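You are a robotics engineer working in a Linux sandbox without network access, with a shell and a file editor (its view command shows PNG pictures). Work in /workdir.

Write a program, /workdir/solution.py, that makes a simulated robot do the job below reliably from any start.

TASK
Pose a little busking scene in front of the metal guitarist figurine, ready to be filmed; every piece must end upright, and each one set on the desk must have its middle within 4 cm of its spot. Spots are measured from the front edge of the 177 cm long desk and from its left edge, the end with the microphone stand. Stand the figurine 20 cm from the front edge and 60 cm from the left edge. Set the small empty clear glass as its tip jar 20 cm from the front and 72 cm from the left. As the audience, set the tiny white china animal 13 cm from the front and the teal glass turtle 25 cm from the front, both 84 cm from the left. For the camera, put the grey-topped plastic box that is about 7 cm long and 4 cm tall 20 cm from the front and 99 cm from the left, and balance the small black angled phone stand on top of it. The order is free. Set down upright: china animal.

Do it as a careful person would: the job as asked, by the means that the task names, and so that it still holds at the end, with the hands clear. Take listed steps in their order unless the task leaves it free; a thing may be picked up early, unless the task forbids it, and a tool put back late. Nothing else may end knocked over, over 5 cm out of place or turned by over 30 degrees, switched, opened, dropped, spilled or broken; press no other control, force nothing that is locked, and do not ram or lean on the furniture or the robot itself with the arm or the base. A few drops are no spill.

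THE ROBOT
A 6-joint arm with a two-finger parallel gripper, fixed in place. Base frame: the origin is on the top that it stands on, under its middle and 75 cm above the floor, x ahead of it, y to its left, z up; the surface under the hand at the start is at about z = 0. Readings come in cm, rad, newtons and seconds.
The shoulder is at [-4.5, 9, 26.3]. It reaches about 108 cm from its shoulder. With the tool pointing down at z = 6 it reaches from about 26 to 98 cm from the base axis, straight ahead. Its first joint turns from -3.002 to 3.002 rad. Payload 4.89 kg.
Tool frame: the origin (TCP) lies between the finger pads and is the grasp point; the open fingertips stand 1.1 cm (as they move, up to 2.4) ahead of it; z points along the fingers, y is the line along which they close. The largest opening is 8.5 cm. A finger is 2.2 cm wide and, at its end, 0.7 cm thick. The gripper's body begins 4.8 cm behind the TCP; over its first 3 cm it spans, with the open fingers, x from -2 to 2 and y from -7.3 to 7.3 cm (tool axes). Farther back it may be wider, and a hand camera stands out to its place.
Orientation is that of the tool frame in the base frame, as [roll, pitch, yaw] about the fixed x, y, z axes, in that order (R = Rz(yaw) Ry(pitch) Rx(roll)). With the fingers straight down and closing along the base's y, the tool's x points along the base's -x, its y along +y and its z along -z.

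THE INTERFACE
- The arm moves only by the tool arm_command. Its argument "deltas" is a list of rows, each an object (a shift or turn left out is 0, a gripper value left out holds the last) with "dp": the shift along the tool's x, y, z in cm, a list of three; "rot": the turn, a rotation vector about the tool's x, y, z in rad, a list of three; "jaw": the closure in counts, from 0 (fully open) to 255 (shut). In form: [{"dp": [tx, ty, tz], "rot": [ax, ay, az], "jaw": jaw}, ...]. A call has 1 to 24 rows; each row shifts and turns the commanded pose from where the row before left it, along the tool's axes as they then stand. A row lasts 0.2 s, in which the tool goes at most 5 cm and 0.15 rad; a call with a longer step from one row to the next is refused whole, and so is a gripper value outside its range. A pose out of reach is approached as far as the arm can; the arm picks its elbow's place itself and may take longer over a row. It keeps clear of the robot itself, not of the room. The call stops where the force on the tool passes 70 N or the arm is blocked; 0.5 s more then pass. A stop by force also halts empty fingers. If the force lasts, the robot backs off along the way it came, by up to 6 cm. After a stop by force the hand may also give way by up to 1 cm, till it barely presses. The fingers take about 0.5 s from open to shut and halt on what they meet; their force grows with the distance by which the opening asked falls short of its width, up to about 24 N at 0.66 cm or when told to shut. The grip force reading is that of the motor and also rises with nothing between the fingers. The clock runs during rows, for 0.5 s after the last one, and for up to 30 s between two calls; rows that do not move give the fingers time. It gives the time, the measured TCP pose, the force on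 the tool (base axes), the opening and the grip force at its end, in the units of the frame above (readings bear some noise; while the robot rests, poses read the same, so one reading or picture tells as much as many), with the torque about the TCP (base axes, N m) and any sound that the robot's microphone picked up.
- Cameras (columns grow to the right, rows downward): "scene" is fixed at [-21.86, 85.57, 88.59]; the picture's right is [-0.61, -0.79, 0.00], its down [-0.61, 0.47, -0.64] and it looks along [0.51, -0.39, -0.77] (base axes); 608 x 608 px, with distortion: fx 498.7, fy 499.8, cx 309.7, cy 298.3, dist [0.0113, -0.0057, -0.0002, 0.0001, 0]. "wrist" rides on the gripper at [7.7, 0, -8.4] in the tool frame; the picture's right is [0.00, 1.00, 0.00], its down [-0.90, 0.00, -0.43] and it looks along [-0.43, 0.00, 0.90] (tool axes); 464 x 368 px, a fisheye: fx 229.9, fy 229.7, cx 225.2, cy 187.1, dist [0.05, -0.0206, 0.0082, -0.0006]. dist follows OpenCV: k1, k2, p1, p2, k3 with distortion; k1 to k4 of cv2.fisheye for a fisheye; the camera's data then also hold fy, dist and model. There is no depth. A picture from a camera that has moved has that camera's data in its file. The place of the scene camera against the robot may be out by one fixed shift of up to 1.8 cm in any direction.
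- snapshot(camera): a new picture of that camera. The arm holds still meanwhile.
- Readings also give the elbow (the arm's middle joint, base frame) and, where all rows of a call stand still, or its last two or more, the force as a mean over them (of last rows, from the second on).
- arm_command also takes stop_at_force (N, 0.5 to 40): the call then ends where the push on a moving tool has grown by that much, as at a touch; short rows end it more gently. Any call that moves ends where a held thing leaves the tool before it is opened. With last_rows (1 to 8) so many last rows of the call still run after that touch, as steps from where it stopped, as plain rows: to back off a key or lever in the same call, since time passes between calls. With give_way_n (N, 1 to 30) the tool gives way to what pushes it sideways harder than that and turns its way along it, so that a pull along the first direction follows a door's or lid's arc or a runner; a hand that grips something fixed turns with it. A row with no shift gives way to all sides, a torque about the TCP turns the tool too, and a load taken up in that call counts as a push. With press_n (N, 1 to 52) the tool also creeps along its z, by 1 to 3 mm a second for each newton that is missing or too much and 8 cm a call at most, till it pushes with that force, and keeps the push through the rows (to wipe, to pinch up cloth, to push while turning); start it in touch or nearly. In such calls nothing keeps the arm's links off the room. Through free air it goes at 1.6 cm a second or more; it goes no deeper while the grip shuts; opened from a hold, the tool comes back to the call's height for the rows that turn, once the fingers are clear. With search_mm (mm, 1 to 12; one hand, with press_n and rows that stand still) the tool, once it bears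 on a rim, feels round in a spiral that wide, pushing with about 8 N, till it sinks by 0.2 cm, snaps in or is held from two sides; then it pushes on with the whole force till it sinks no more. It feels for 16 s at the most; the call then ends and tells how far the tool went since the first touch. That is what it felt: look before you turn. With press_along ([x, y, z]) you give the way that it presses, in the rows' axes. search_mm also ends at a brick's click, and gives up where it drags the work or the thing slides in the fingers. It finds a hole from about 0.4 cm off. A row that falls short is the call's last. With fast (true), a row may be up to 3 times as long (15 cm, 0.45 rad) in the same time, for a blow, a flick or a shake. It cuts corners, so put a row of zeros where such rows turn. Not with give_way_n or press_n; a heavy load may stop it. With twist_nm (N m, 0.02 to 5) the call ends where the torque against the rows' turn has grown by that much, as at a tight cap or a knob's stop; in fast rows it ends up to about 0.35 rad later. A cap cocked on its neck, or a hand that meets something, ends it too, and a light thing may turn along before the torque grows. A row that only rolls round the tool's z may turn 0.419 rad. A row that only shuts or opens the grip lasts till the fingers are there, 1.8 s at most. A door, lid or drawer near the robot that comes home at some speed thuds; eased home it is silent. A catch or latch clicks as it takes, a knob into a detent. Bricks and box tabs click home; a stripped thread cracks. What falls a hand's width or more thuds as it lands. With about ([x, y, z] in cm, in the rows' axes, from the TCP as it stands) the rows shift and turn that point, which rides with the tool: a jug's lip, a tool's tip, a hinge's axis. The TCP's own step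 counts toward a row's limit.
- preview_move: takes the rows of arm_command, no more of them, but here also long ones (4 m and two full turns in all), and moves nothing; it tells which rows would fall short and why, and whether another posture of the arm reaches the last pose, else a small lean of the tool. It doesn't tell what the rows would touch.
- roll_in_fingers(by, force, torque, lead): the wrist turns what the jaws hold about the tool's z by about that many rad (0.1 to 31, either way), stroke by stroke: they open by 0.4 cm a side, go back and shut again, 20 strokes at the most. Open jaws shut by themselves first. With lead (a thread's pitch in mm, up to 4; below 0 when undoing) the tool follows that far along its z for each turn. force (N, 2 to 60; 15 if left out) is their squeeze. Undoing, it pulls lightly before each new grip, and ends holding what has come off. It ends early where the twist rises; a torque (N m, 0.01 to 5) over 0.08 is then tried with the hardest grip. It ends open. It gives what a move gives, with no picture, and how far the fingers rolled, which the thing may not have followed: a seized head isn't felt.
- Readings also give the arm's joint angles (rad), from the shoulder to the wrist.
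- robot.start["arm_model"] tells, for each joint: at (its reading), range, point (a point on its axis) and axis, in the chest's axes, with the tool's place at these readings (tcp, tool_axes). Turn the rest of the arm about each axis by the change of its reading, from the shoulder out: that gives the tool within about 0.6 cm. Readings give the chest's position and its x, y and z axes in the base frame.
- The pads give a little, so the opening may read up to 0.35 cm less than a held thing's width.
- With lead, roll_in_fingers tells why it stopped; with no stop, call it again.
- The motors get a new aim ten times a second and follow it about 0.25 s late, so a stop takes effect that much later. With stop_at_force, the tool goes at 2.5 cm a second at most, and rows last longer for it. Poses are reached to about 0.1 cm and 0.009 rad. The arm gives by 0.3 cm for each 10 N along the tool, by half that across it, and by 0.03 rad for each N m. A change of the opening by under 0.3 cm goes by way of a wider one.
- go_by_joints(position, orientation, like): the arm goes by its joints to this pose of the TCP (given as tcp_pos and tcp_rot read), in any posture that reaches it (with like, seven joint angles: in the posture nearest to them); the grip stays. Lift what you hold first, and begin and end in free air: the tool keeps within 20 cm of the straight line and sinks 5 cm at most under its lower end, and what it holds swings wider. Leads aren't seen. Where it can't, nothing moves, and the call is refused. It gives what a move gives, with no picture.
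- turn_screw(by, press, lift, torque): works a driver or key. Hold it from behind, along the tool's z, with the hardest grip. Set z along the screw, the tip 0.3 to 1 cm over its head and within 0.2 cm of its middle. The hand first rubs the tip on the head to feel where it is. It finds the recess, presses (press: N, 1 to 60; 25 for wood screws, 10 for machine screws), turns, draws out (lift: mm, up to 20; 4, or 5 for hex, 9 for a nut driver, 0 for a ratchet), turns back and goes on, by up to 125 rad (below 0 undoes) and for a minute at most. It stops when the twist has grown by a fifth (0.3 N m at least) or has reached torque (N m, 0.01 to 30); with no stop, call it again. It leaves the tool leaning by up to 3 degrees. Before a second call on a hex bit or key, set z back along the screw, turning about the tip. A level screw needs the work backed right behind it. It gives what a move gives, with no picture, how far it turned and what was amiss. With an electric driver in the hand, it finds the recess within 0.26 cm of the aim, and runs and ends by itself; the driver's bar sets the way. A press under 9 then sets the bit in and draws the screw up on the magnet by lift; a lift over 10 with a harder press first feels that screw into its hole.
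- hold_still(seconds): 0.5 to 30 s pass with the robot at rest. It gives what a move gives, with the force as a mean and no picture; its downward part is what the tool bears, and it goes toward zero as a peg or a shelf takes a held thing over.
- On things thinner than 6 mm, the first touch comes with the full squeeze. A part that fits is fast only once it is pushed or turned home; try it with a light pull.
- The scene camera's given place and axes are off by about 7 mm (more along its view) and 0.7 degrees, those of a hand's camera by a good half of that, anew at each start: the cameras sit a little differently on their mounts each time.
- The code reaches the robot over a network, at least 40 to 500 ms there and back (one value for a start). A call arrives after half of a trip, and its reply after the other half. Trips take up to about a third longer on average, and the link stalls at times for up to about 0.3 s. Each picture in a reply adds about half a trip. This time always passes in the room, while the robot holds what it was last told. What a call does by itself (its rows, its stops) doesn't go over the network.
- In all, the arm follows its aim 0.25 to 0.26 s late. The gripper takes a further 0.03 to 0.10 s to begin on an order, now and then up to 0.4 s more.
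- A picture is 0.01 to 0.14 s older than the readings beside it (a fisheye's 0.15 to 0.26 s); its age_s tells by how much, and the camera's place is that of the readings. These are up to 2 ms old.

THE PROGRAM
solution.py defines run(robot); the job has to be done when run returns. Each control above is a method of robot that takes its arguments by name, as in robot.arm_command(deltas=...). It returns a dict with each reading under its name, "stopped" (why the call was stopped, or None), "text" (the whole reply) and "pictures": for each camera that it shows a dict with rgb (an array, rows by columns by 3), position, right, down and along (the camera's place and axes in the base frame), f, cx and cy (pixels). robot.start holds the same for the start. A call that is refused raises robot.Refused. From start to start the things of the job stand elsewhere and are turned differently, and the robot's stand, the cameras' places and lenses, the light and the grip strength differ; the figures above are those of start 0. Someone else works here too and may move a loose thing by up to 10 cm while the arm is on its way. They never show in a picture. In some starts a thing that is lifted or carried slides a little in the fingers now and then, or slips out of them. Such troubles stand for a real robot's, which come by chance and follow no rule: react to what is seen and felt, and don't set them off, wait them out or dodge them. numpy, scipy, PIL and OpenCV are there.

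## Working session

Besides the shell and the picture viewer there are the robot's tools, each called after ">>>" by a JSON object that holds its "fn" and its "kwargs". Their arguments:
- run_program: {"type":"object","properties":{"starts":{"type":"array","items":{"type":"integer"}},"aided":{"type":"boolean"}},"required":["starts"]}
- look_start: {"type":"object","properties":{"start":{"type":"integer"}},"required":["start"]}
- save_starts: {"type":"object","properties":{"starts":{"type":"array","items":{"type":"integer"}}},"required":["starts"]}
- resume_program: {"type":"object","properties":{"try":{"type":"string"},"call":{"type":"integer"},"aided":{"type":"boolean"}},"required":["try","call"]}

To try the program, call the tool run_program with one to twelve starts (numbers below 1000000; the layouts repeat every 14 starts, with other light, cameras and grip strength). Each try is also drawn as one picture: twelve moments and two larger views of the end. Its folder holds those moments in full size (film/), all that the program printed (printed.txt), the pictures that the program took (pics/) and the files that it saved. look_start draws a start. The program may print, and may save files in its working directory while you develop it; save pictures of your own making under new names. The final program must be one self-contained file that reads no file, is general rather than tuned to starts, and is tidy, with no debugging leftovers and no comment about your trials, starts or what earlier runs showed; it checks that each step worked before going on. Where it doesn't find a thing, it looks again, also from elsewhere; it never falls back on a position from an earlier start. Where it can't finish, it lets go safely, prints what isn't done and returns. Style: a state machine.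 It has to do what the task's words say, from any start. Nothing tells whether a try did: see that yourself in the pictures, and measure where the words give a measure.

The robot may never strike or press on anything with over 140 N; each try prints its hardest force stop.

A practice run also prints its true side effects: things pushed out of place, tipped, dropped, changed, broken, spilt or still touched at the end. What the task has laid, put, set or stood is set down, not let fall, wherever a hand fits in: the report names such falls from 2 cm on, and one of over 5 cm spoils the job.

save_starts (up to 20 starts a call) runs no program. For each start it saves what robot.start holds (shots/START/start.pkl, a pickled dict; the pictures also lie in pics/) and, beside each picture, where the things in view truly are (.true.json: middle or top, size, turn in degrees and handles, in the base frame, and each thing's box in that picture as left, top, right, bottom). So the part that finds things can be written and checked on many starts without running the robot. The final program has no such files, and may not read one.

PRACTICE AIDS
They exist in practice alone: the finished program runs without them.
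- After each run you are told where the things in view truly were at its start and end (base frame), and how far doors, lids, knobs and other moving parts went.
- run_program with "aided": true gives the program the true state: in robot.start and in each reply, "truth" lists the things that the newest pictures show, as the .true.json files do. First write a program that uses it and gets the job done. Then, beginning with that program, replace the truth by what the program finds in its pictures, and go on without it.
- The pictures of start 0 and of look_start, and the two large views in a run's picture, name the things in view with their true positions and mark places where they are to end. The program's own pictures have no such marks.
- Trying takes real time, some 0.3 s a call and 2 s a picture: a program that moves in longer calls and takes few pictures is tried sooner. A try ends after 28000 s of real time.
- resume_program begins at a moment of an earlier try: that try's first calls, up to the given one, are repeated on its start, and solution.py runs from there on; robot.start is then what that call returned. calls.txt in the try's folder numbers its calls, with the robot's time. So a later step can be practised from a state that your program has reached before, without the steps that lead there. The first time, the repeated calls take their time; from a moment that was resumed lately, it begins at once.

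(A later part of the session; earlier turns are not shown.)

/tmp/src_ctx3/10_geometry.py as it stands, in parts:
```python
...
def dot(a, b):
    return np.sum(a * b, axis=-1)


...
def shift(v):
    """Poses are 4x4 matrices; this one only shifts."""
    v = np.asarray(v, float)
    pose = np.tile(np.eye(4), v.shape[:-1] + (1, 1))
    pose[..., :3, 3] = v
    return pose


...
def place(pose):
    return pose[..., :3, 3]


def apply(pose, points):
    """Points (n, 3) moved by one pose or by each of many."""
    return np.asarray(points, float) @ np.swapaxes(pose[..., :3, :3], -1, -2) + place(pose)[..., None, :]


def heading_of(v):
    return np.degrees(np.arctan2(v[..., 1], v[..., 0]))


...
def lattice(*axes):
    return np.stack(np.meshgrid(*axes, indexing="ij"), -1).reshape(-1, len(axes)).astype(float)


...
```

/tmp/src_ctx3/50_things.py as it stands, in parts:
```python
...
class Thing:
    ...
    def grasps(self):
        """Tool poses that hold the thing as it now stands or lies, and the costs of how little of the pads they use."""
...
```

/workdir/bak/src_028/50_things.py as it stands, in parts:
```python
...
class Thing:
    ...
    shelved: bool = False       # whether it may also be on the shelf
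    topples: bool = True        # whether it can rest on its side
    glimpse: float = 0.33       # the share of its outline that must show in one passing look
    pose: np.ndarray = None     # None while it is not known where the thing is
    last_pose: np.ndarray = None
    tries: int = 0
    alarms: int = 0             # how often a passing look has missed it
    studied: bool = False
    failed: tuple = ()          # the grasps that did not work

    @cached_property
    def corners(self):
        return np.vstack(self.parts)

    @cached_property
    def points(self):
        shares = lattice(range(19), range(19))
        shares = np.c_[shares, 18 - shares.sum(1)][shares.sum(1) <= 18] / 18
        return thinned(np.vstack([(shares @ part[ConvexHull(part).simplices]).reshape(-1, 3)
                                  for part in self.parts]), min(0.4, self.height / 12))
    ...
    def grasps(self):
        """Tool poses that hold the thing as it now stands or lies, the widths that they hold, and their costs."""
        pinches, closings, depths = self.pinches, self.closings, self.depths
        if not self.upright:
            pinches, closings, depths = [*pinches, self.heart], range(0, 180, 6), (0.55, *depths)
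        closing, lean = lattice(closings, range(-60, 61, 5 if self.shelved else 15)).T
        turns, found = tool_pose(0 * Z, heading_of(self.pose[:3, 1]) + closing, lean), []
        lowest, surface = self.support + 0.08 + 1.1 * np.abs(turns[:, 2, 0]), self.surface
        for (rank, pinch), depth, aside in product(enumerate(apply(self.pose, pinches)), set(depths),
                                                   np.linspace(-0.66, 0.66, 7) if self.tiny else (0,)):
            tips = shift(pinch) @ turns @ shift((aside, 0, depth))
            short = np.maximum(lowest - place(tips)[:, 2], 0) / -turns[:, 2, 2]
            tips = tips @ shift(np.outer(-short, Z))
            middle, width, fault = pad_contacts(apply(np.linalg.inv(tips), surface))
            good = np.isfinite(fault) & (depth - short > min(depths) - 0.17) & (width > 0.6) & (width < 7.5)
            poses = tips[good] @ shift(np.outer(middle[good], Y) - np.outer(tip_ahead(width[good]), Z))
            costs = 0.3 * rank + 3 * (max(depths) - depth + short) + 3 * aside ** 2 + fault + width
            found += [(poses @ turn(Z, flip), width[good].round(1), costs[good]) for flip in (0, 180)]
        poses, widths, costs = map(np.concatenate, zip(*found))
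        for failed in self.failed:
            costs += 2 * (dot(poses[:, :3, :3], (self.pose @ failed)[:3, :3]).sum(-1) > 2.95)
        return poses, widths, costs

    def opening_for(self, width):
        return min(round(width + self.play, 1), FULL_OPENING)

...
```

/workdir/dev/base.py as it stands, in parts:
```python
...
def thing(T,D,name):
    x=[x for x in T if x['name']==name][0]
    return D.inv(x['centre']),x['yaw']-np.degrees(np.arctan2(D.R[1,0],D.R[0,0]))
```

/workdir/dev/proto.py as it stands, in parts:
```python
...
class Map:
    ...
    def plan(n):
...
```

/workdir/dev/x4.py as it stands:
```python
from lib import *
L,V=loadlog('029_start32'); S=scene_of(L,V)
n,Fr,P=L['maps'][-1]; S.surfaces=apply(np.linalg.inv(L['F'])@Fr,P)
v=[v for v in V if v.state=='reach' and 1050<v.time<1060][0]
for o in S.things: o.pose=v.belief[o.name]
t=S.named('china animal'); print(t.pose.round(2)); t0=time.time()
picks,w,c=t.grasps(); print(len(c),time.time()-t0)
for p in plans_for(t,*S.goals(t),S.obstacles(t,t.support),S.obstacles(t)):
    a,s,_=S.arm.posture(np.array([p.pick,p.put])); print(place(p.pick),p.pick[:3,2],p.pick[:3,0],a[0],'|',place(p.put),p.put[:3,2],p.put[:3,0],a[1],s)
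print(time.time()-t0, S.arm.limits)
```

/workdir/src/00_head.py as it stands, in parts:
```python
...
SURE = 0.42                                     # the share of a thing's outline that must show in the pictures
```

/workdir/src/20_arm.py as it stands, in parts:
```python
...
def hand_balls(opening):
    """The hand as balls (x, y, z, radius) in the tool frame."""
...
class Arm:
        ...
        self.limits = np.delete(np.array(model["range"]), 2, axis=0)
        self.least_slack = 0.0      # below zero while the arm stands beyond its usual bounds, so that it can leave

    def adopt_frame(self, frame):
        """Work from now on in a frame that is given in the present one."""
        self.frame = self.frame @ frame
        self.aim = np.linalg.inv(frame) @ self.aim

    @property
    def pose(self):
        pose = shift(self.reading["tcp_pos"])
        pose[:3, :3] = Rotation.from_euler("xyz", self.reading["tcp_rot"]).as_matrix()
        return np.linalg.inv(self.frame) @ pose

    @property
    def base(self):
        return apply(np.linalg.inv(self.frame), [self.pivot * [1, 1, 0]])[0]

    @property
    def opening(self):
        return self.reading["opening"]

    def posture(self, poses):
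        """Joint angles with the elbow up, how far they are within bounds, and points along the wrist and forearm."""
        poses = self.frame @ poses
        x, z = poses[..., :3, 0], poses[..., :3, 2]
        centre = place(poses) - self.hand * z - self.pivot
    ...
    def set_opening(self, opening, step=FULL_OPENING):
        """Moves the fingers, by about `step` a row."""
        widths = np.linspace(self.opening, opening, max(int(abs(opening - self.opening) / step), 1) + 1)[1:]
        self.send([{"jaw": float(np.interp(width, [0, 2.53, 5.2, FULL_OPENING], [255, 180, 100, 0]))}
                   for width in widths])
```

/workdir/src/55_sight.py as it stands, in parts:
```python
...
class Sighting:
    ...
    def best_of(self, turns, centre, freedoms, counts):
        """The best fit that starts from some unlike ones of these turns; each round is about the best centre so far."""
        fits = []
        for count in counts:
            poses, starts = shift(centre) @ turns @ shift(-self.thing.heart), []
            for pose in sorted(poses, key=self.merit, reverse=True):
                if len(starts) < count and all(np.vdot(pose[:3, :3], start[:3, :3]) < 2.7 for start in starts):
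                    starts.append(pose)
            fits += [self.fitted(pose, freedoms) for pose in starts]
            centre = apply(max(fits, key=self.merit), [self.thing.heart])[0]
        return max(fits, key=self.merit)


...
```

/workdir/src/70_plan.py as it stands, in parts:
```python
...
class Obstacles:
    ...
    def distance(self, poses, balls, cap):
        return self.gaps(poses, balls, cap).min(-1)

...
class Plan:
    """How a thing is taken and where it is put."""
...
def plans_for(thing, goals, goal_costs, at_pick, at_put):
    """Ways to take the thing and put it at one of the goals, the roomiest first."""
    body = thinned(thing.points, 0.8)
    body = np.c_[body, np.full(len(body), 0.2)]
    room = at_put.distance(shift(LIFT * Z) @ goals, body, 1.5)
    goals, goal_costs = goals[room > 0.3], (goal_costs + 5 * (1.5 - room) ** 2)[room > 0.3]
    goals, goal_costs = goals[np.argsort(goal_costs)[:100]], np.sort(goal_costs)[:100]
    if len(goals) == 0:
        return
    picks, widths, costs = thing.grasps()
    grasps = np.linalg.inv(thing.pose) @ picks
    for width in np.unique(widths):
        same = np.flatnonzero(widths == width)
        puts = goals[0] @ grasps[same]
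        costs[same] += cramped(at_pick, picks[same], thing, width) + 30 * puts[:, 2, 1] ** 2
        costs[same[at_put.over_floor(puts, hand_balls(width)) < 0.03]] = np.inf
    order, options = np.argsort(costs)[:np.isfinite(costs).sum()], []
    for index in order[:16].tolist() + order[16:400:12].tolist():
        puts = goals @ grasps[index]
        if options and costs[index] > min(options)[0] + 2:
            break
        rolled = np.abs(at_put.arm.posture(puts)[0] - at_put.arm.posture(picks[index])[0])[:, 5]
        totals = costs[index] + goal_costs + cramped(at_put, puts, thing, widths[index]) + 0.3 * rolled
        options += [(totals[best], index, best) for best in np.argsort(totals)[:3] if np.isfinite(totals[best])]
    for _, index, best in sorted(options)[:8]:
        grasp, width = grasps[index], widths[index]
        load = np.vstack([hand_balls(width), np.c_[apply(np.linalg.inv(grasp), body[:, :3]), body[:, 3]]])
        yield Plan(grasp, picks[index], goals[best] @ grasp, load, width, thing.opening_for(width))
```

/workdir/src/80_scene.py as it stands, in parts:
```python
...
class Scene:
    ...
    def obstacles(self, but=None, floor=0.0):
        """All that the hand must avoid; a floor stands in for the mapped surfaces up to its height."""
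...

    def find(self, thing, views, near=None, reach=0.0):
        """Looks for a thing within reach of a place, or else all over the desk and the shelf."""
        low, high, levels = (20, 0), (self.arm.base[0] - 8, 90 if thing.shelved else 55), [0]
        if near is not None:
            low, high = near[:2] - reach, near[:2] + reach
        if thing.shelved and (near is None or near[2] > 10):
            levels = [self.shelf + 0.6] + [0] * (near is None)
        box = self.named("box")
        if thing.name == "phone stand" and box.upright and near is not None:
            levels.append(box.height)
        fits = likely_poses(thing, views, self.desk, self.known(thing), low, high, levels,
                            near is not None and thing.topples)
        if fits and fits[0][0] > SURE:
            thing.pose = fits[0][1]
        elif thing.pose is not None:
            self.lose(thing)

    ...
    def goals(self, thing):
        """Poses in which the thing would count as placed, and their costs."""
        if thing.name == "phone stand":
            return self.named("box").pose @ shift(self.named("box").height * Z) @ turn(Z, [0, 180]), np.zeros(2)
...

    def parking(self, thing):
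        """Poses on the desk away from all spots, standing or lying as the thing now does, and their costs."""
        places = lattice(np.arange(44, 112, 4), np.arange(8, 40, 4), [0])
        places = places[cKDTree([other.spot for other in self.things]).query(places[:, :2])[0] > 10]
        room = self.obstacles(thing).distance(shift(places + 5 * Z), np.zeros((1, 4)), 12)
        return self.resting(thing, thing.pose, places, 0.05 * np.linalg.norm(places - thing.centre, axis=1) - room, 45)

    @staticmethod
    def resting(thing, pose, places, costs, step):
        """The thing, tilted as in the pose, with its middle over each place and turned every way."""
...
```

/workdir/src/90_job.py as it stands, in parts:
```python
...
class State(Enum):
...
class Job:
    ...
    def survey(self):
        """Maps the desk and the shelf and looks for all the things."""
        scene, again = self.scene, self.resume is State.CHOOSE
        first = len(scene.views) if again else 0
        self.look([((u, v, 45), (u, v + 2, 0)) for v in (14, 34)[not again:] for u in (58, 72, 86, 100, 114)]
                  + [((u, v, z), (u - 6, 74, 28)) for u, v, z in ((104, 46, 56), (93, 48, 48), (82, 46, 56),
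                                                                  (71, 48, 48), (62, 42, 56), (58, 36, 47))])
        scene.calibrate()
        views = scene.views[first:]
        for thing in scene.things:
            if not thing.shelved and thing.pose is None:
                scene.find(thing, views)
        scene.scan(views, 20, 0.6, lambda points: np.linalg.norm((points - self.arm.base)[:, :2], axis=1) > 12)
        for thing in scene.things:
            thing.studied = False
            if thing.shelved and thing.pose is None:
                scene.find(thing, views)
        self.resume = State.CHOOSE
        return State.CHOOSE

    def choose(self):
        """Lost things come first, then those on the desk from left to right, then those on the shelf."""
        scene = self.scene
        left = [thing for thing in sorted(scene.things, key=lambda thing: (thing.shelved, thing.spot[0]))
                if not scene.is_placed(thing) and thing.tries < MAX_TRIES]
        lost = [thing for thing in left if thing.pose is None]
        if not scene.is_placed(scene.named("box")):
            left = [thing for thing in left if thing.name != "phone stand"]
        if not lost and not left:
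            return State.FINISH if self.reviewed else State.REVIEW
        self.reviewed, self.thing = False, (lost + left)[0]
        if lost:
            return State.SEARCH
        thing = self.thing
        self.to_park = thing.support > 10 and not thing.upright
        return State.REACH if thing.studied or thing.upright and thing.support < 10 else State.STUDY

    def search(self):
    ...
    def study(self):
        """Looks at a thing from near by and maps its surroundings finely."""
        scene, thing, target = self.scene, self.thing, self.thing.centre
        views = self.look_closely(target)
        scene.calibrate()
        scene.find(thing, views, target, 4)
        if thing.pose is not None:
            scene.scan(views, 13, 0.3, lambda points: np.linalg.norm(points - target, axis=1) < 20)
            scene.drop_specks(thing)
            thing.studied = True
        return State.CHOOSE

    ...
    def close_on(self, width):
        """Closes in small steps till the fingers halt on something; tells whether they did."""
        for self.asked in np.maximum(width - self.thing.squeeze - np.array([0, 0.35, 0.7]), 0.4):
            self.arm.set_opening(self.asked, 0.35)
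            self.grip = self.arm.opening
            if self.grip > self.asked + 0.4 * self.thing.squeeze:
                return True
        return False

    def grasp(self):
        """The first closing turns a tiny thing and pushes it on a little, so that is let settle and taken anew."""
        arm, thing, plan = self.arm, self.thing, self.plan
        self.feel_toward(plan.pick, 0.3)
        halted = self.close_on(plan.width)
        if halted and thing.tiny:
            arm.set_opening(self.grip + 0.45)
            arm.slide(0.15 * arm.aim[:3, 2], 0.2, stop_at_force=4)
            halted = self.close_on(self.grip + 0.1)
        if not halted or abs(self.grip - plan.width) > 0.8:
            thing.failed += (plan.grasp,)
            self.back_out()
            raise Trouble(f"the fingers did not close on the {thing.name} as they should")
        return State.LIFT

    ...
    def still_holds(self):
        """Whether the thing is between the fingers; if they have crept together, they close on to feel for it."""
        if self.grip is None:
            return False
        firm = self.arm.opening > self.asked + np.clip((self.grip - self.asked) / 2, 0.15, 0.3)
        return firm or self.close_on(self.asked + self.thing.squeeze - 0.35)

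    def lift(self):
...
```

```bash
cd /workdir; python3 - <<'EOF'
def sub(f,a,b):
    s=open(f).read(); assert s.count(a)==1,(f,a,s.count(a)); open(f,'w').write(s.replace(a,b))
f='src/20_arm.py'
sub(f,'''        return self.reading["opening"]
''','''        return self.reading["opening"]

    @property
    def grip_force(self):
        return self.reading["gripper_force"]
''')
f='src/50_things.py'
sub(f,'''    failed: tuple = ()          # the grasps that did not work
''','''    failed: tuple = ()          # the grasps that did not work
    doubted: tuple = ()         # the places where it seemed to be but did not bear a close look
''')
sub(f,'''    def opening_for(self, width):''','''    def doubts_at(self, where):
        return sum(np.linalg.norm(where - other) < 3.5 for other in self.doubted)

    def opening_for(self, width):''')
f='src/80_scene.py'
sub(f,'''near=None, reach=0.0):''','''near=None, reach=0.0, sure=SURE):''')
sub(f,'''        if fits and fits[0][0] > SURE:
            thing.pose = fits[0][1]
''','''        scores = [quality - 0.1 * thing.doubts_at(place(pose)) for quality, pose in fits]
        if max(scores, default=0) > sure:
            thing.pose = fits[np.argmax(scores)][1]
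''')
sub(f,'''        """Poses on the desk away from all spots, standing or lying as the thing now does, and their costs."""
        places = lattice(np.arange(44, 112, 4), np.arange(8, 40, 4), [0])
        places = places[cKDTree([other.spot for other in self.things]).query(places[:, :2])[0] > 10]
        room = self.obstacles(thing).distance(shift(places + 5 * Z), np.zeros((1, 4)), 12)
        return self.resting(thing, thing.pose, places, 0.05 * np.linalg.norm(places - thing.centre, axis=1) - room, 45)
''','''        """Free poses on the desk away from the others' spots, and their costs.

        A lying thing stays lying, with its top toward the front edge, where the hand has room to stand it up."""
        places = lattice(np.arange(44, 112, 4), np.arange(9, 40, 4), [0])
        spots = [other.spot for other in self.things if other is not thing]
        places = places[cKDTree(spots).query(places[:, :2])[0] > 10]
        room = self.obstacles(thing).distance(shift(places + 5 * Z), np.zeros((1, 4)), thing.radius + 6)
        detour = np.linalg.norm(places[:, :2] - thing.spot, axis=1)
        poses, costs = self.resting(thing, thing.pose, places, 0.1 * detour - room, 30)
        return poses, costs + 4 * poses[:, 1, 2]
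''')
f='src/70_plan.py'
sub(f,'''        options += [(totals[best], index, best) for best in np.argsort(totals)[:3] if np.isfinite(totals[best])]
    for _, index, best in sorted(options)[:8]:
        grasp, width = grasps[index], widths[index]
        load = np.vstack([hand_balls(width), np.c_[apply(np.linalg.inv(grasp), body[:, :3]), body[:, 3]]])
        yield Plan(grasp, picks[index], goals[best] @ grasp, load, width, thing.opening_for(width))
''','''        options += [(totals[goal], index, goal) for goal in np.flatnonzero(np.isfinite(totals))]
    offered = []
    for _, index, goal in sorted(options):
        grasp, width, put = grasps[index], widths[index], goals[goal] @ grasps[index]
        turns = np.stack([picks[index], put])[:, :3, :3]
        if len(offered) < 10 and all(np.vdot(turns, other) < 5.88 for other in offered):
            offered.append(turns)
            load = np.vstack([hand_balls(width), np.c_[apply(np.linalg.inv(grasp), body[:, :3]), body[:, 3]]])
            yield Plan(grasp, picks[index], put, load, width, thing.opening_for(width))
''')
sub(f,'''"""Ways to take the thing and put it at one of the goals, the roomiest first."""''','''"""Some unlike ways to take the thing and put it at one of the goals, the roomiest first."""''')
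f='src/90_job.py'
sub(f,'''                                                                  (71, 48, 48), (62, 42, 56), (58, 36, 47))])
''','''                                                                  (71, 48, 48), (62, 42, 56), (58, 36, 47))]
                  + [((u, v, z), (42, 56, 32)) for u, v, z in ((66, 32, 54), (56, 26, 54))])
''')
sub(f,'''"""Maps the desk and the shelf and looks for all the things."""''','''"""Maps the desk, the shelf and the microphone's end, and looks for all the things."""''')
sub(f,'''        return State.REACH if thing.studied or thing.upright and thing.support < 10 else State.STUDY
''','''        plain = thing.upright and thing.support < 10 and not thing.tiny
        return State.REACH if thing.studied or plain else State.STUDY
''')
sub(f,'''        """Looks at a thing from near by and maps its surroundings finely."""
''','''        """Looks at a thing from near by and maps its surroundings finely.

        Pale patches can pass for a tiny thing, so a faint one counts only if the search leads back to it."""
''')
sub(f,'''        scene.find(thing, views, target, 4)
        if thing.pose is not None:
            scene.scan''','''        scene.find(thing, views, target, 4, 1.4 * SURE if thing.tiny and not thing.doubts_at(target) else SURE)
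        if thing.pose is None:
            thing.doubted += (target,)
        else:
            scene.scan''')
sub(f,'''        for self.asked in np.maximum(width - self.thing.squeeze - np.array([0, 0.35, 0.7]), 0.4):
            self.arm.set_opening(self.asked, 0.35)
            self.grip = self.arm.opening
            if self.grip > self.asked + 0.4 * self.thing.squeeze:
                return True
        return False
''','''        for self.asked in np.maximum(width - self.thing.squeeze - np.array([0, 0.35, 0.7]), 0.4):
            self.arm.set_opening(self.asked, 0.35)
            self.grip = self.arm.opening
            if self.arm.grip_force > self.thing.firm:
                return True
        return False
''')
sub(f,'''self.close_on(self.grip + 0.1)''','''self.close_on(self.grip + 0.17)''')
sub(f,'''        firm = self.arm.opening > self.asked + np.clip((self.grip - self.asked) / 2, 0.15, 0.3)
        return firm or self.close_on(self.asked + self.thing.squeeze - 0.35)
''','''        return self.arm.grip_force > self.thing.firm / 2 or self.close_on(self.asked + self.thing.squeeze - 0.35)
''')
f='src/50_things.py'
sub(f,'''    @cached_property
    def heart(self):''','''    @property
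    def firm(self):
        """The grip force that tells that the fingers have it."""
        return 6.0 if self.tiny else 14.0

    @cached_property
    def heart(self):''')
EOF
grep -h "grasp  *jaw" runs/02[589]_*/events.txt | awk '{o=$6;f=$7; if(f>0.5){k=(o>6.5)?"turtle":(o>4.55)?"box/glass":(o>3.5)?"stand/glass":(o>2.3)?"fig":"animal"; a[k]=a[k]" "int(f)}} END{for(k in a) print k,a[k]}' | while read s r; do echo $s $(echo $r | tr ' ' '\n' | sort -n | tr '\n' ' '); done; grep -h " jaw" runs/02[589]_*/events.txt | grep -v "grasp\|lift\|carry" | awk '{print $7}' | sort -n | tail -3; cd dev; python3 x4.py; python3 r3.py | cut -c1-200
```

```text
fig 22 23 24 24 25 28 28 29 29 30 31 32 32 34 34 34 36 36 37 39 39 39 40 40 43
turtle 22 24 24 24 26 28 28 30 30 31 32 33 33 34 34 35 37 37 38 39 40 41 42
stand/glass 22 24 24 24 26 27 28 29 29 30 30 32 33 33 34 34 36 36 37 38 39 40 42 42
box/glass 21 22 23 23 24 26 26 26 26 26 27 27 27 28 29 29 29 30 30 30 31 31 32 32 32 32 32 33 33 33 33 34 34 36 36 36 37 38 38 39 39 39 41 41 42 42 42 42
animal 0 2 3 3 5 5 6 6 6 7 7 7 7 8 8 9 9 9 9 10 10 10 10 10 10 11 11 11 11 11 11 11 11 12 12 13 13 14 14 15 16 16 17 17 18 18 18 18 19 19 19 19 19 19 20 21 21 22 24 30 31 37
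0.2
0.2
0.2
[[ 0.92 -0.35 -0.17 52.6 ]
 [ 0.07 -0.29  0.95  7.81]
 [-0.38 -0.89 -0.25  0.98]
 [ 0.    0.    0.    1.  ]]
42064 3.0925824642181396
[52.01 10.32  2.7 ] [ 0.1  -0.56 -0.82] [-0.14  0.81 -0.57] [ 1.37  1.25  0.7   1.7   1.01 -2.02] | [84.91 10.89  2.07] [-0.42  0.83 -0.35] [-0.16  0.32  0.94] [ 1.92  1.07  2.01  3.39  2.76 -1.9 ] [0.4  0.07]
[51.85 11.07  2.35] [ 0.06 -0.86 -0.5 ] [ 0.03 -0.5   0.87] [1.28 1.37 0.59 1.42 0.63 0.92] | [84.83 11.01  2.91] [-0.4   0.58 -0.71] [ 0.27 -0.66 -0.7 ] [1.79 0.82 2.17 3.34 2.28 1.2 ] [0.29 0.46]
[51.85 11.07  2.35] [ 0.06 -0.86 -0.5 ] [ 0.03 -0.5   0.87] [1.28 1.37 0.59 1.42 0.63 0.92] | [84.1  10.84  2.91] [-0.17  0.68 -0.71] [ 0.03 -0.72 -0.7 ] [1.81 0.77 2.01 2.79 2.35 1.71] [0.29 0.41]
[52.01 10.32  2.7 ] [ 0.1  -0.56 -0.82] [-0.14  0.81 -0.57] [ 1.37  1.25  0.7   1.7   1.01 -2.02] | [84.14 10.71  2.07] [-0.11  0.93 -0.35] [-0.04  0.35  0.94] [ 1.91  0.93  1.82  2.22  2.72 -1.01] [0.4  0.11]
[51.85 11.07  2.35] [ 0.06 -0.86 -0.5 ] [ 0.03 -0.5   0.87] [1.28 1.37 0.59 1.42 0.63 0.92] | [83.35 10.94  2.91] [ 0.07  0.7  -0.71] [-0.22 -0.68 -0.7 ] [1.79 0.78 1.82 2.3  2.3  2.15] [0.29 0.44]
[52.01 10.32  2.7 ] [ 0.1  -0.56 -0.82] [-0.14  0.81 -0.57] [ 1.37  1.25  0.7   1.7   1.01 -2.02] | [83.34 10.8   2.07] [ 0.21  0.91 -0.35] [0.08 0.34 0.94] [ 1.86  0.99  1.5   1.57  2.52 -0.55] [0.4  0.28]
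[51.85 11.07  2.35] [ 0.06 -0.86 -0.5 ] [ 0.03 -0.5   0.87] [1.28 1.37 0.59 1.42 0.63 0.92] | [82.69 11.29  2.91] [ 0.3   0.63 -0.71] [-0.44 -0.57 -0.7 ] [1.74 0.82 1.63 1.93 2.18 2.5 ] [0.29 0.47]
[52.01 10.32  2.7 ] [ 0.1  -0.56 -0.82] [-0.14  0.81 -0.57] [ 1.37  1.25  0.7   1.7   1.01 -2.02] | [82.63 11.16  2.07] [ 0.51  0.78 -0.35] [0.2  0.29 0.94] [ 1.78  1.09  1.23  1.24  2.29 -0.33] [0.4  0.45]
[52.01 10.32  2.7 ] [ 0.1  -0.56 -0.82] [-0.14  0.81 -0.57] [ 1.37  1.25  0.7   1.7   1.01 -2.02] | [82.08 11.74  2.07] [ 0.75  0.56 -0.35] [0.29 0.21 0.94] [ 1.68  1.18  1.02  1.04  2.06 -0.2 ] [0.4  0.58]
[51.85 11.07  2.35] [ 0.06 -0.86 -0.5 ] [ 0.03 -0.5   0.87] [1.28 1.37 0.59 1.42 0.63 0.92] | [82.18 11.84  2.91] [ 0.5   0.49 -0.71] [-0.61 -0.38 -0.7 ] [1.67 0.88 1.47 1.68 2.03 2.77] [0.29 0.2 ]
34.24318790435791 [[-2.97  2.97]
 [-1.66  1.95]
 [ 0.03  2.86]
 [-1.15  4.76]
 [-2.97  2.97]
 [-3.05  3.05]]
013_start0_animal_0.pkl [60.05 73.01 25.35] 10 14s
   head  155 lean 50 y   65 cam 0.8 w 1.7 fault 3.19 head [ 0.7 -0.9] c [-0.2 -0.3] [ 0.7 -0.8] fl 0.12 put 50 riser -0.22 mon 0.68 pipe 3.00
   head  155 lean 50 y   65 cam 0.8 w 1.7 fault 3.19 head [ 0.7 -0.9] c [-0.2 -0.3] [ 0.7 -0.8] fl 0.12 put 50 riser -0.22 mon 0.68 pipe 3.00
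013_start2_animal_0.pkl [50.05 72.01 25.6 ] 10 19s
   head  110 lean 40 y   20 cam 0.6 w 1.4 fault 0.20 head [ 0.2 -0.9] c [ 0.2 -0.8] [ 0.4 -1.3] fl 0.51 put 40 riser 1.03 mon 3.00 pipe 0.09
   head  110 lean 40 y   20 cam 0.6 w 1.4 fault 0.20 head [ 0.2 -0.9] c [ 0.2 -0.8] [ 0.4 -1.3] fl 0.51 put 40 riser 1.03 mon 3.00 pipe 0.09
013_start2_animal_6.pkl [56.05 76.83 26.96] 6 22s
   head  104 lean 35 y   14 cam -0.6 w 2.6 fault 0.94 head [ 0.9 -0.4] c [ 0.8 -0.3] [ 0.5 -0.6] fl 0.46 put 35 riser 0.27 mon 0.98 pipe 1.62
   head  104 lean 35 y   14 cam -0.6 w 2.6 fault 0.94 head [ 0.9 -0.4] c [ 0.8 -0.3] [ 0.5 -0.6] fl 0.46 put 35 riser 0.27 mon 0.98 pipe 1.62
013_start2_turtle_0.pkl [82.07 75.19 24.18] 10 2s
   head -168 lean 40 y  102 cam 0.6 w 6.9 fault 0.95 head [ 1.2 -2.2] c [-0.3 -0.1] [ 0.2 -0.1] fl 0.09 put 40 riser 3.00 mon 0.46 pipe 3.00
   head -168 lean 40 y  102 cam 0.6 w 6.9 fault 0.95 head [ 1.2 -2.2] c [-0.3 -0.1] [ 0.2 -0.1] fl 0.09 put 40 riser 3.00 mon 0.46 pipe 3.00
013_start9_animal_0.pkl [60.04 72.87 25.46] 10 15s
   head  155 lean 55 y   65 cam 0.8 w 1.7 fault 2.97 head [ 0.4 -0.7] c [-0.4 -0.3] [ 0.4 -0.7] fl 0.36 put 55 riser -0.30 mon 1.06 pipe 3.00
   head  155 lean 55 y   65 cam 0.8 w 1.7 fault 2.97 head [ 0.4 -0.7] c [-0.4 -0.3] [ 0.4 -0.7] fl 0.36 put 55 riser -0.30 mon 1.06 pipe 3.00
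015_start14_animal_0.pkl [60.15 72.95 25.41] 10 13s
   head  155 lean 50 y   65 cam 0.8 w 1.7 fault 3.52 head [ 0.7 -0.7] c [-0.2 -0.2] [ 0.7 -0.6] fl 0.22 put 50 riser -0.06 mon 0.87 pipe 3.00
   head  155 lean 50 y   65 cam 0.8 w 1.7 fault 3.52 head [ 0.7 -0.7] c [-0.2 -0.2] [ 0.7 -0.6] fl 0.22 put 50 riser -0.06 mon 0.87 pipe 3.00
015_start14_animal_14.pkl [63.17 72.99 25.45] 10 17s
   head  121 lean 45 y   31 cam 0.7 w 1.8 fault 1.82 head [ 0.  -1.1] c [-0.7 -0.4] [-1. -0.] fl 0.53 put 45 riser 2.12 mon 3.00 pipe 3.00
   head  121 lean 45 y   31 cam 0.7 w 1.8 fault 1.82 head [ 0.  -1.1] c [-0.7 -0.4] [-1. -0.] fl 0.53 put 45 riser 2.12 mon 3.00 pipe 3.00
015_start14_animal_28.pkl [62.28 72.68 25.93] 5 23s
   head   91 lean 20 y    1 cam -0.3 w 2.8 fault 0.09 head [-1.1 -0.5] c [ 0.5 -0.6] [ 0.6 -0.6] fl 0.08 put 20 riser 1.03 mon 1.97 pipe 3.00
   head   91 lean 20 y    1 cam -0.3 w 2.8 fault 0.09 head [-1.1 -0.5] c [ 0.5 -0.6] [ 0.6 -0.6] fl 0.08 put 20 riser 1.03 mon 1.97 pipe 3.00
015_start14_turtle_0.pkl [82.13 75.16 24.1 ] 10 2s
   head -168 lean 40 y  102 cam 0.6 w 6.9 fault 0.95 head [ 1.2 -2.2] c [-0.3 -0.1] [ 0.2 -0.1] fl 0.09 put 40 riser 3.00 mon 0.52 pipe 3.00
   head -168 lean 40 y  102 cam 0.6 w 6.9 fault 0.95 head [ 1.2 -2.2] c [-0.3 -0.1] [ 0.2 -0.1] fl 0.09 put 40 riser 3.00 mon 0.52 pipe 3.00
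015_start17_animal_0.pkl [60.13 72.92 25.45] 10 16s
   head  150 lean 45 y   60 cam 0.7 w 1.7 fault 4.38 head [ 0.7 -0.7] c [-0.1 -0.1] [ 0.7 -0.6] fl 0.28 put 45 riser -0.18 mon 1.43 pipe 3.00
   head  150 lean 50 y   60 cam 0.8 w 1.7 fault 2.83 head [ 0.4 -0.7] c [-0.4 -0.2] [ 0.5 -0.6] fl 0.39 put 50 riser -0.29 mon 1.59 pipe 3.00
015_start17_turtle_0.pkl [82.06 75.17 24.14] 10 1s
   head -168 lean 40 y  102 cam 0.6 w 6.9 fault 1.44 head [ 1.5 -1.9] c [ 0.2 -0. ] [ 0.2 -0. ] fl 0.13 put 40 riser 3.00 mon 0.75 pipe 3.00
   head -168 lean 40 y  102 cam 0.6 w 6.9 fault 1.44 head [ 1.5 -1.9] c [ 0.2 -0. ] [ 0.2 -0. ] fl 0.13 put 40 riser 3.00 mon 0.75 pipe 3.00
019_start10_turtle_0.pkl [82.06 75.14 24.21] 10 1s
   head -168 lean 40 y  102 cam 0.6 w 6.9 fault 0.95 head [ 1.2 -2.2] c [-0.3 -0.1] [ 0.2 -0.1] fl 0.09 put 40 riser 3.00 mon 0.49 pipe 3.00
   head -168 lean 40 y  102 cam 0.6 w 6.9 fault 0.95 head [ 1.2 -2.2] c [-0.3 -0.1] [ 0.2 -0.1] fl 0.09 put 40 riser 3.00 mon 0.49 pipe 3.00
019_start4_turtle_0.pkl [82.13 75.1  24.15] 10 2s
   head -168 lean 40 y  102 cam 0.6 w 6.9 fault 0.95 head [ 1.2 -2.2] c [-0.3 -0.1] [ 0.2 -0.1] fl 0.09 put 40 riser 3.00 mon 0.56 pipe 3.00
   head -168 lean 40 y  102 cam 0.6 w 6.9 fault 0.95 head [ 1.2 -2.2] c [-0.3 -0.1] [ 0.2 -0.1] fl 0.09 put 40 riser 3.00 mon 0.56 pipe 3.00
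019_start5_turtle_0.pkl [82.15 75.21 24.18] 10 1s
   head -168 lean 40 y  102 cam 0.6 w 6.9 fault 0.95 head [ 1.2 -2.2] c [-0.3 -0.1] [ 0.2 -0.1] fl 0.09 put 40 riser 3.00 mon 0.50 pipe 3.00
   head -168 lean 40 y  102 cam 0.6 w 6.9 fault 0.95 head [ 1.2 -2.2] c [-0.3 -0.1] [ 0.2 -0.1] fl 0.09 put 40 riser 3.00 mon 0.50 pipe 3.00
020_start20_animal_0.pkl [50.74 75.62 25.53] 10 9s
   head  117 lean 50 y   27 cam 0.8 w 2.0 fault 3.11 head [-0.4 -0.7] c [-0.5 -0.7] [-0.9 -0.1] fl 1.06 put 50 riser 0.32 mon 1.23 pipe 0.32
   head  117 lean 50 y   27 cam 0.8 w 2.0 fault 3.11 head [-0.4 -0.7] c [-0.5 -0.7] [-0.9 -0.1] fl 1.06 put 50 riser 0.32 mon 1.23 pipe 0.32
020_start8_turtle_0.pkl [81.99 75.15 24.1 ] 10 1s
   head -168 lean 40 y  102 cam 0.6 w 6.9 fault 1.24 head [ 1.5 -1.9] c [ 0.2 -0.1] [ 0.2 -0.1] fl 0.09 put 40 riser 3.00 mon 0.69 pipe 3.00
   head -168 lean 40 y  102 cam 0.6 w 6.9 fault 1.24 head [ 1.5 -1.9] c [ 0.2 -0.1] [ 0.2 -0.1] fl 0.09 put 40 riser 3.00 mon 0.69 pipe 3.00
025_start24_animal_0.pkl [50.46 72.25 25.54] 10 14s
   head  102 lean 50 y   12 cam 0.8 w 1.5 fault 1.57 head [ 0.2 -0.8] c [ 0.1 -0. ] [ 0.5 -1. ] fl 0.56 put 50 riser 1.14 mon 3.00 pipe 0.25
   head  102 lean 50 y   12 cam 0.8 w 1.5 fault 1.57 head [ 0.2 -0.8] c [ 0.1 -0. ] [ 0.5 -1. ] fl 0.56 put 50 riser 1.14 mon 3.00 pipe 0.25
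025_start30_animal_0.pkl [50.07 72.03 25.46] 10 18s
   head  117 lean 40 y   27 cam 0.6 w 1.4 fault 0.55 head [ 0.4 -0.8] c [ 0.4 -0.7] [ 0.7 -1.1] fl 0.49 put 40 riser 0.79 mon 3.00 pipe 0.26
   head  117 lean 40 y   27 cam 0.6 w 1.4 fault 0.53 head [ 0.2 -0.8] c [ 0.2 -0.7] [ 0.4 -1.1] fl 0.63 put 40 riser 0.88 mon 3.00 pipe 0.16
025_start34_animal_0.pkl [50.7  75.55 25.41] 10 8s
   head  116 lean 55 y   26 cam 0.8 w 1.9 fault 3.77 head [-0.7 -0.8] c [-0.7 -0.7] [-1.  -0.2] fl 1.26 put 55 riser 0.04 mon 1.59 pipe 0.35
   head  116 lean 55 y   26 cam 0.8 w 1.9 fault 3.77 head [-0.7 -0.8] c [-0.7 -0.7] [-1.  -0.2] fl 1.26 put 55 riser 0.04 mon 1.59 pipe 0.35
```

```bash
cd /workdir; python3 - <<'EOF'
def sub(f,a,b):
    s=open(f).read(); assert s.count(a)==1,(f,a,s.count(a)); open(f,'w').write(s.replace(a,b))
f='src/70_plan.py'
sub(f,'''        grasp, width, put = grasps[index], widths[index], goals[goal] @ grasps[index]
        turns = np.stack([picks[index], put])[:, :3, :3]
        if len(offered) < 10 and all(np.vdot(turns, other) < 5.88 for other in offered):
            offered.append(turns)
            load = np.vstack([hand_balls(width), np.c_[apply(np.linalg.inv(grasp), body[:, :3]), body[:, 3]]])
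            yield Plan(grasp, picks[index], put, load, width, thing.opening_for(width))
''','''        grasp, width, put = grasps[index], widths[index], goals[goal] @ grasps[index]
        alike = [plan for plan in offered if turned_alike(plan.grasp, grasp, 13)]
        if len(offered) < 12 and len(alike) < 4 and not any(turned_alike(plan.put, put, 35) for plan in alike):
            load = np.vstack([hand_balls(width), np.c_[apply(np.linalg.inv(grasp), body[:, :3]), body[:, 3]]])
            offered.append(Plan(grasp, picks[index], put, load, width, thing.opening_for(width)))
    return offered
''')
sub(f,'''    if len(goals) == 0:
        return
''','''    if len(goals) == 0:
        return []
''')
f='src/10_geometry.py'
sub(f,'''def heading_of(v):''','''def turned_alike(a, b, degrees):
    """Whether the turns of two poses differ by less than an angle."""
    return dot(a[..., :3, :3], b[..., :3, :3]).sum(-1) > 1 + 2 * np.cos(np.radians(degrees))


def heading_of(v):''')
sub('src/50_things.py','''2 * (dot(poses[:, :3, :3], (self.pose @ failed)[:3, :3]).sum(-1) > 2.95)''','''2 * turned_alike(poses, self.pose @ failed, 13)''')
sub('src/55_sight.py','''all(np.vdot(pose[:3, :3], start[:3, :3]) < 2.7 for start in starts)''','''not any(turned_alike(pose, start, 32) for start in starts)''')
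EOF
cd dev; python3 x4.py | cut -c1-170 | tail -22 | head -16; cd ..; ./build.sh log
```

```text
[[ 0.92 -0.35 -0.17 52.6 ]
 [ 0.07 -0.29  0.95  7.81]
 [-0.38 -0.89 -0.25  0.98]
 [ 0.    0.    0.    1.  ]]
42064 2.971639394760132
[52.01 10.32  2.7 ] [ 0.1  -0.56 -0.82] [-0.14  0.81 -0.57] [ 1.37  1.25  0.7   1.7   1.01 -2.02] | [84.91 10.89  2.07] [-0.42  0.83 -0.35] [-0.16  0.32  0.94] [ 1.92  1.
[51.85 11.07  2.35] [ 0.06 -0.86 -0.5 ] [ 0.03 -0.5   0.87] [1.28 1.37 0.59 1.42 0.63 0.92] | [84.83 11.01  2.91] [-0.4   0.58 -0.71] [ 0.27 -0.66 -0.7 ] [1.79 0.82 2.17 
[51.85 11.07  2.35] [ 0.06 -0.86 -0.5 ] [ 0.03 -0.5   0.87] [1.28 1.37 0.59 1.42 0.63 0.92] | [83.35 10.94  2.91] [ 0.07  0.7  -0.71] [-0.22 -0.68 -0.7 ] [1.79 0.78 1.82 
[52.01 10.32  2.7 ] [ 0.1  -0.56 -0.82] [-0.14  0.81 -0.57] [ 1.37  1.25  0.7   1.7   1.01 -2.02] | [83.34 10.8   2.07] [ 0.21  0.91 -0.35] [0.08 0.34 0.94] [ 1.86  0.99 
[52.01 10.32  2.7 ] [ 0.1  -0.56 -0.82] [-0.14  0.81 -0.57] [ 1.37  1.25  0.7   1.7   1.01 -2.02] | [82.08 11.74  2.07] [ 0.75  0.56 -0.35] [0.29 0.21 0.94] [ 1.68  1.18 
[51.85 11.07  2.35] [ 0.06 -0.86 -0.5 ] [ 0.03 -0.5   0.87] [1.28 1.37 0.59 1.42 0.63 0.92] | [82.18 11.84  2.91] [ 0.5   0.49 -0.71] [-0.61 -0.38 -0.7 ] [1.67 0.88 1.47 
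[51.85 11.07  2.35] [ 0.06 -0.86 -0.5 ] [ 0.03 -0.5   0.87] [1.28 1.37 0.59 1.42 0.63 0.92] | [83.17 14.99  2.91] [ 0.4  -0.58 -0.71] [-0.27  0.66 -0.7 ] [ 1.22  0.78  1.
31.060075044631958 [[-2.97  2.97]
 [-1.66  1.95]
 [ 0.03  2.86]
 [-1.15  4.76]
1677 solution.py
```

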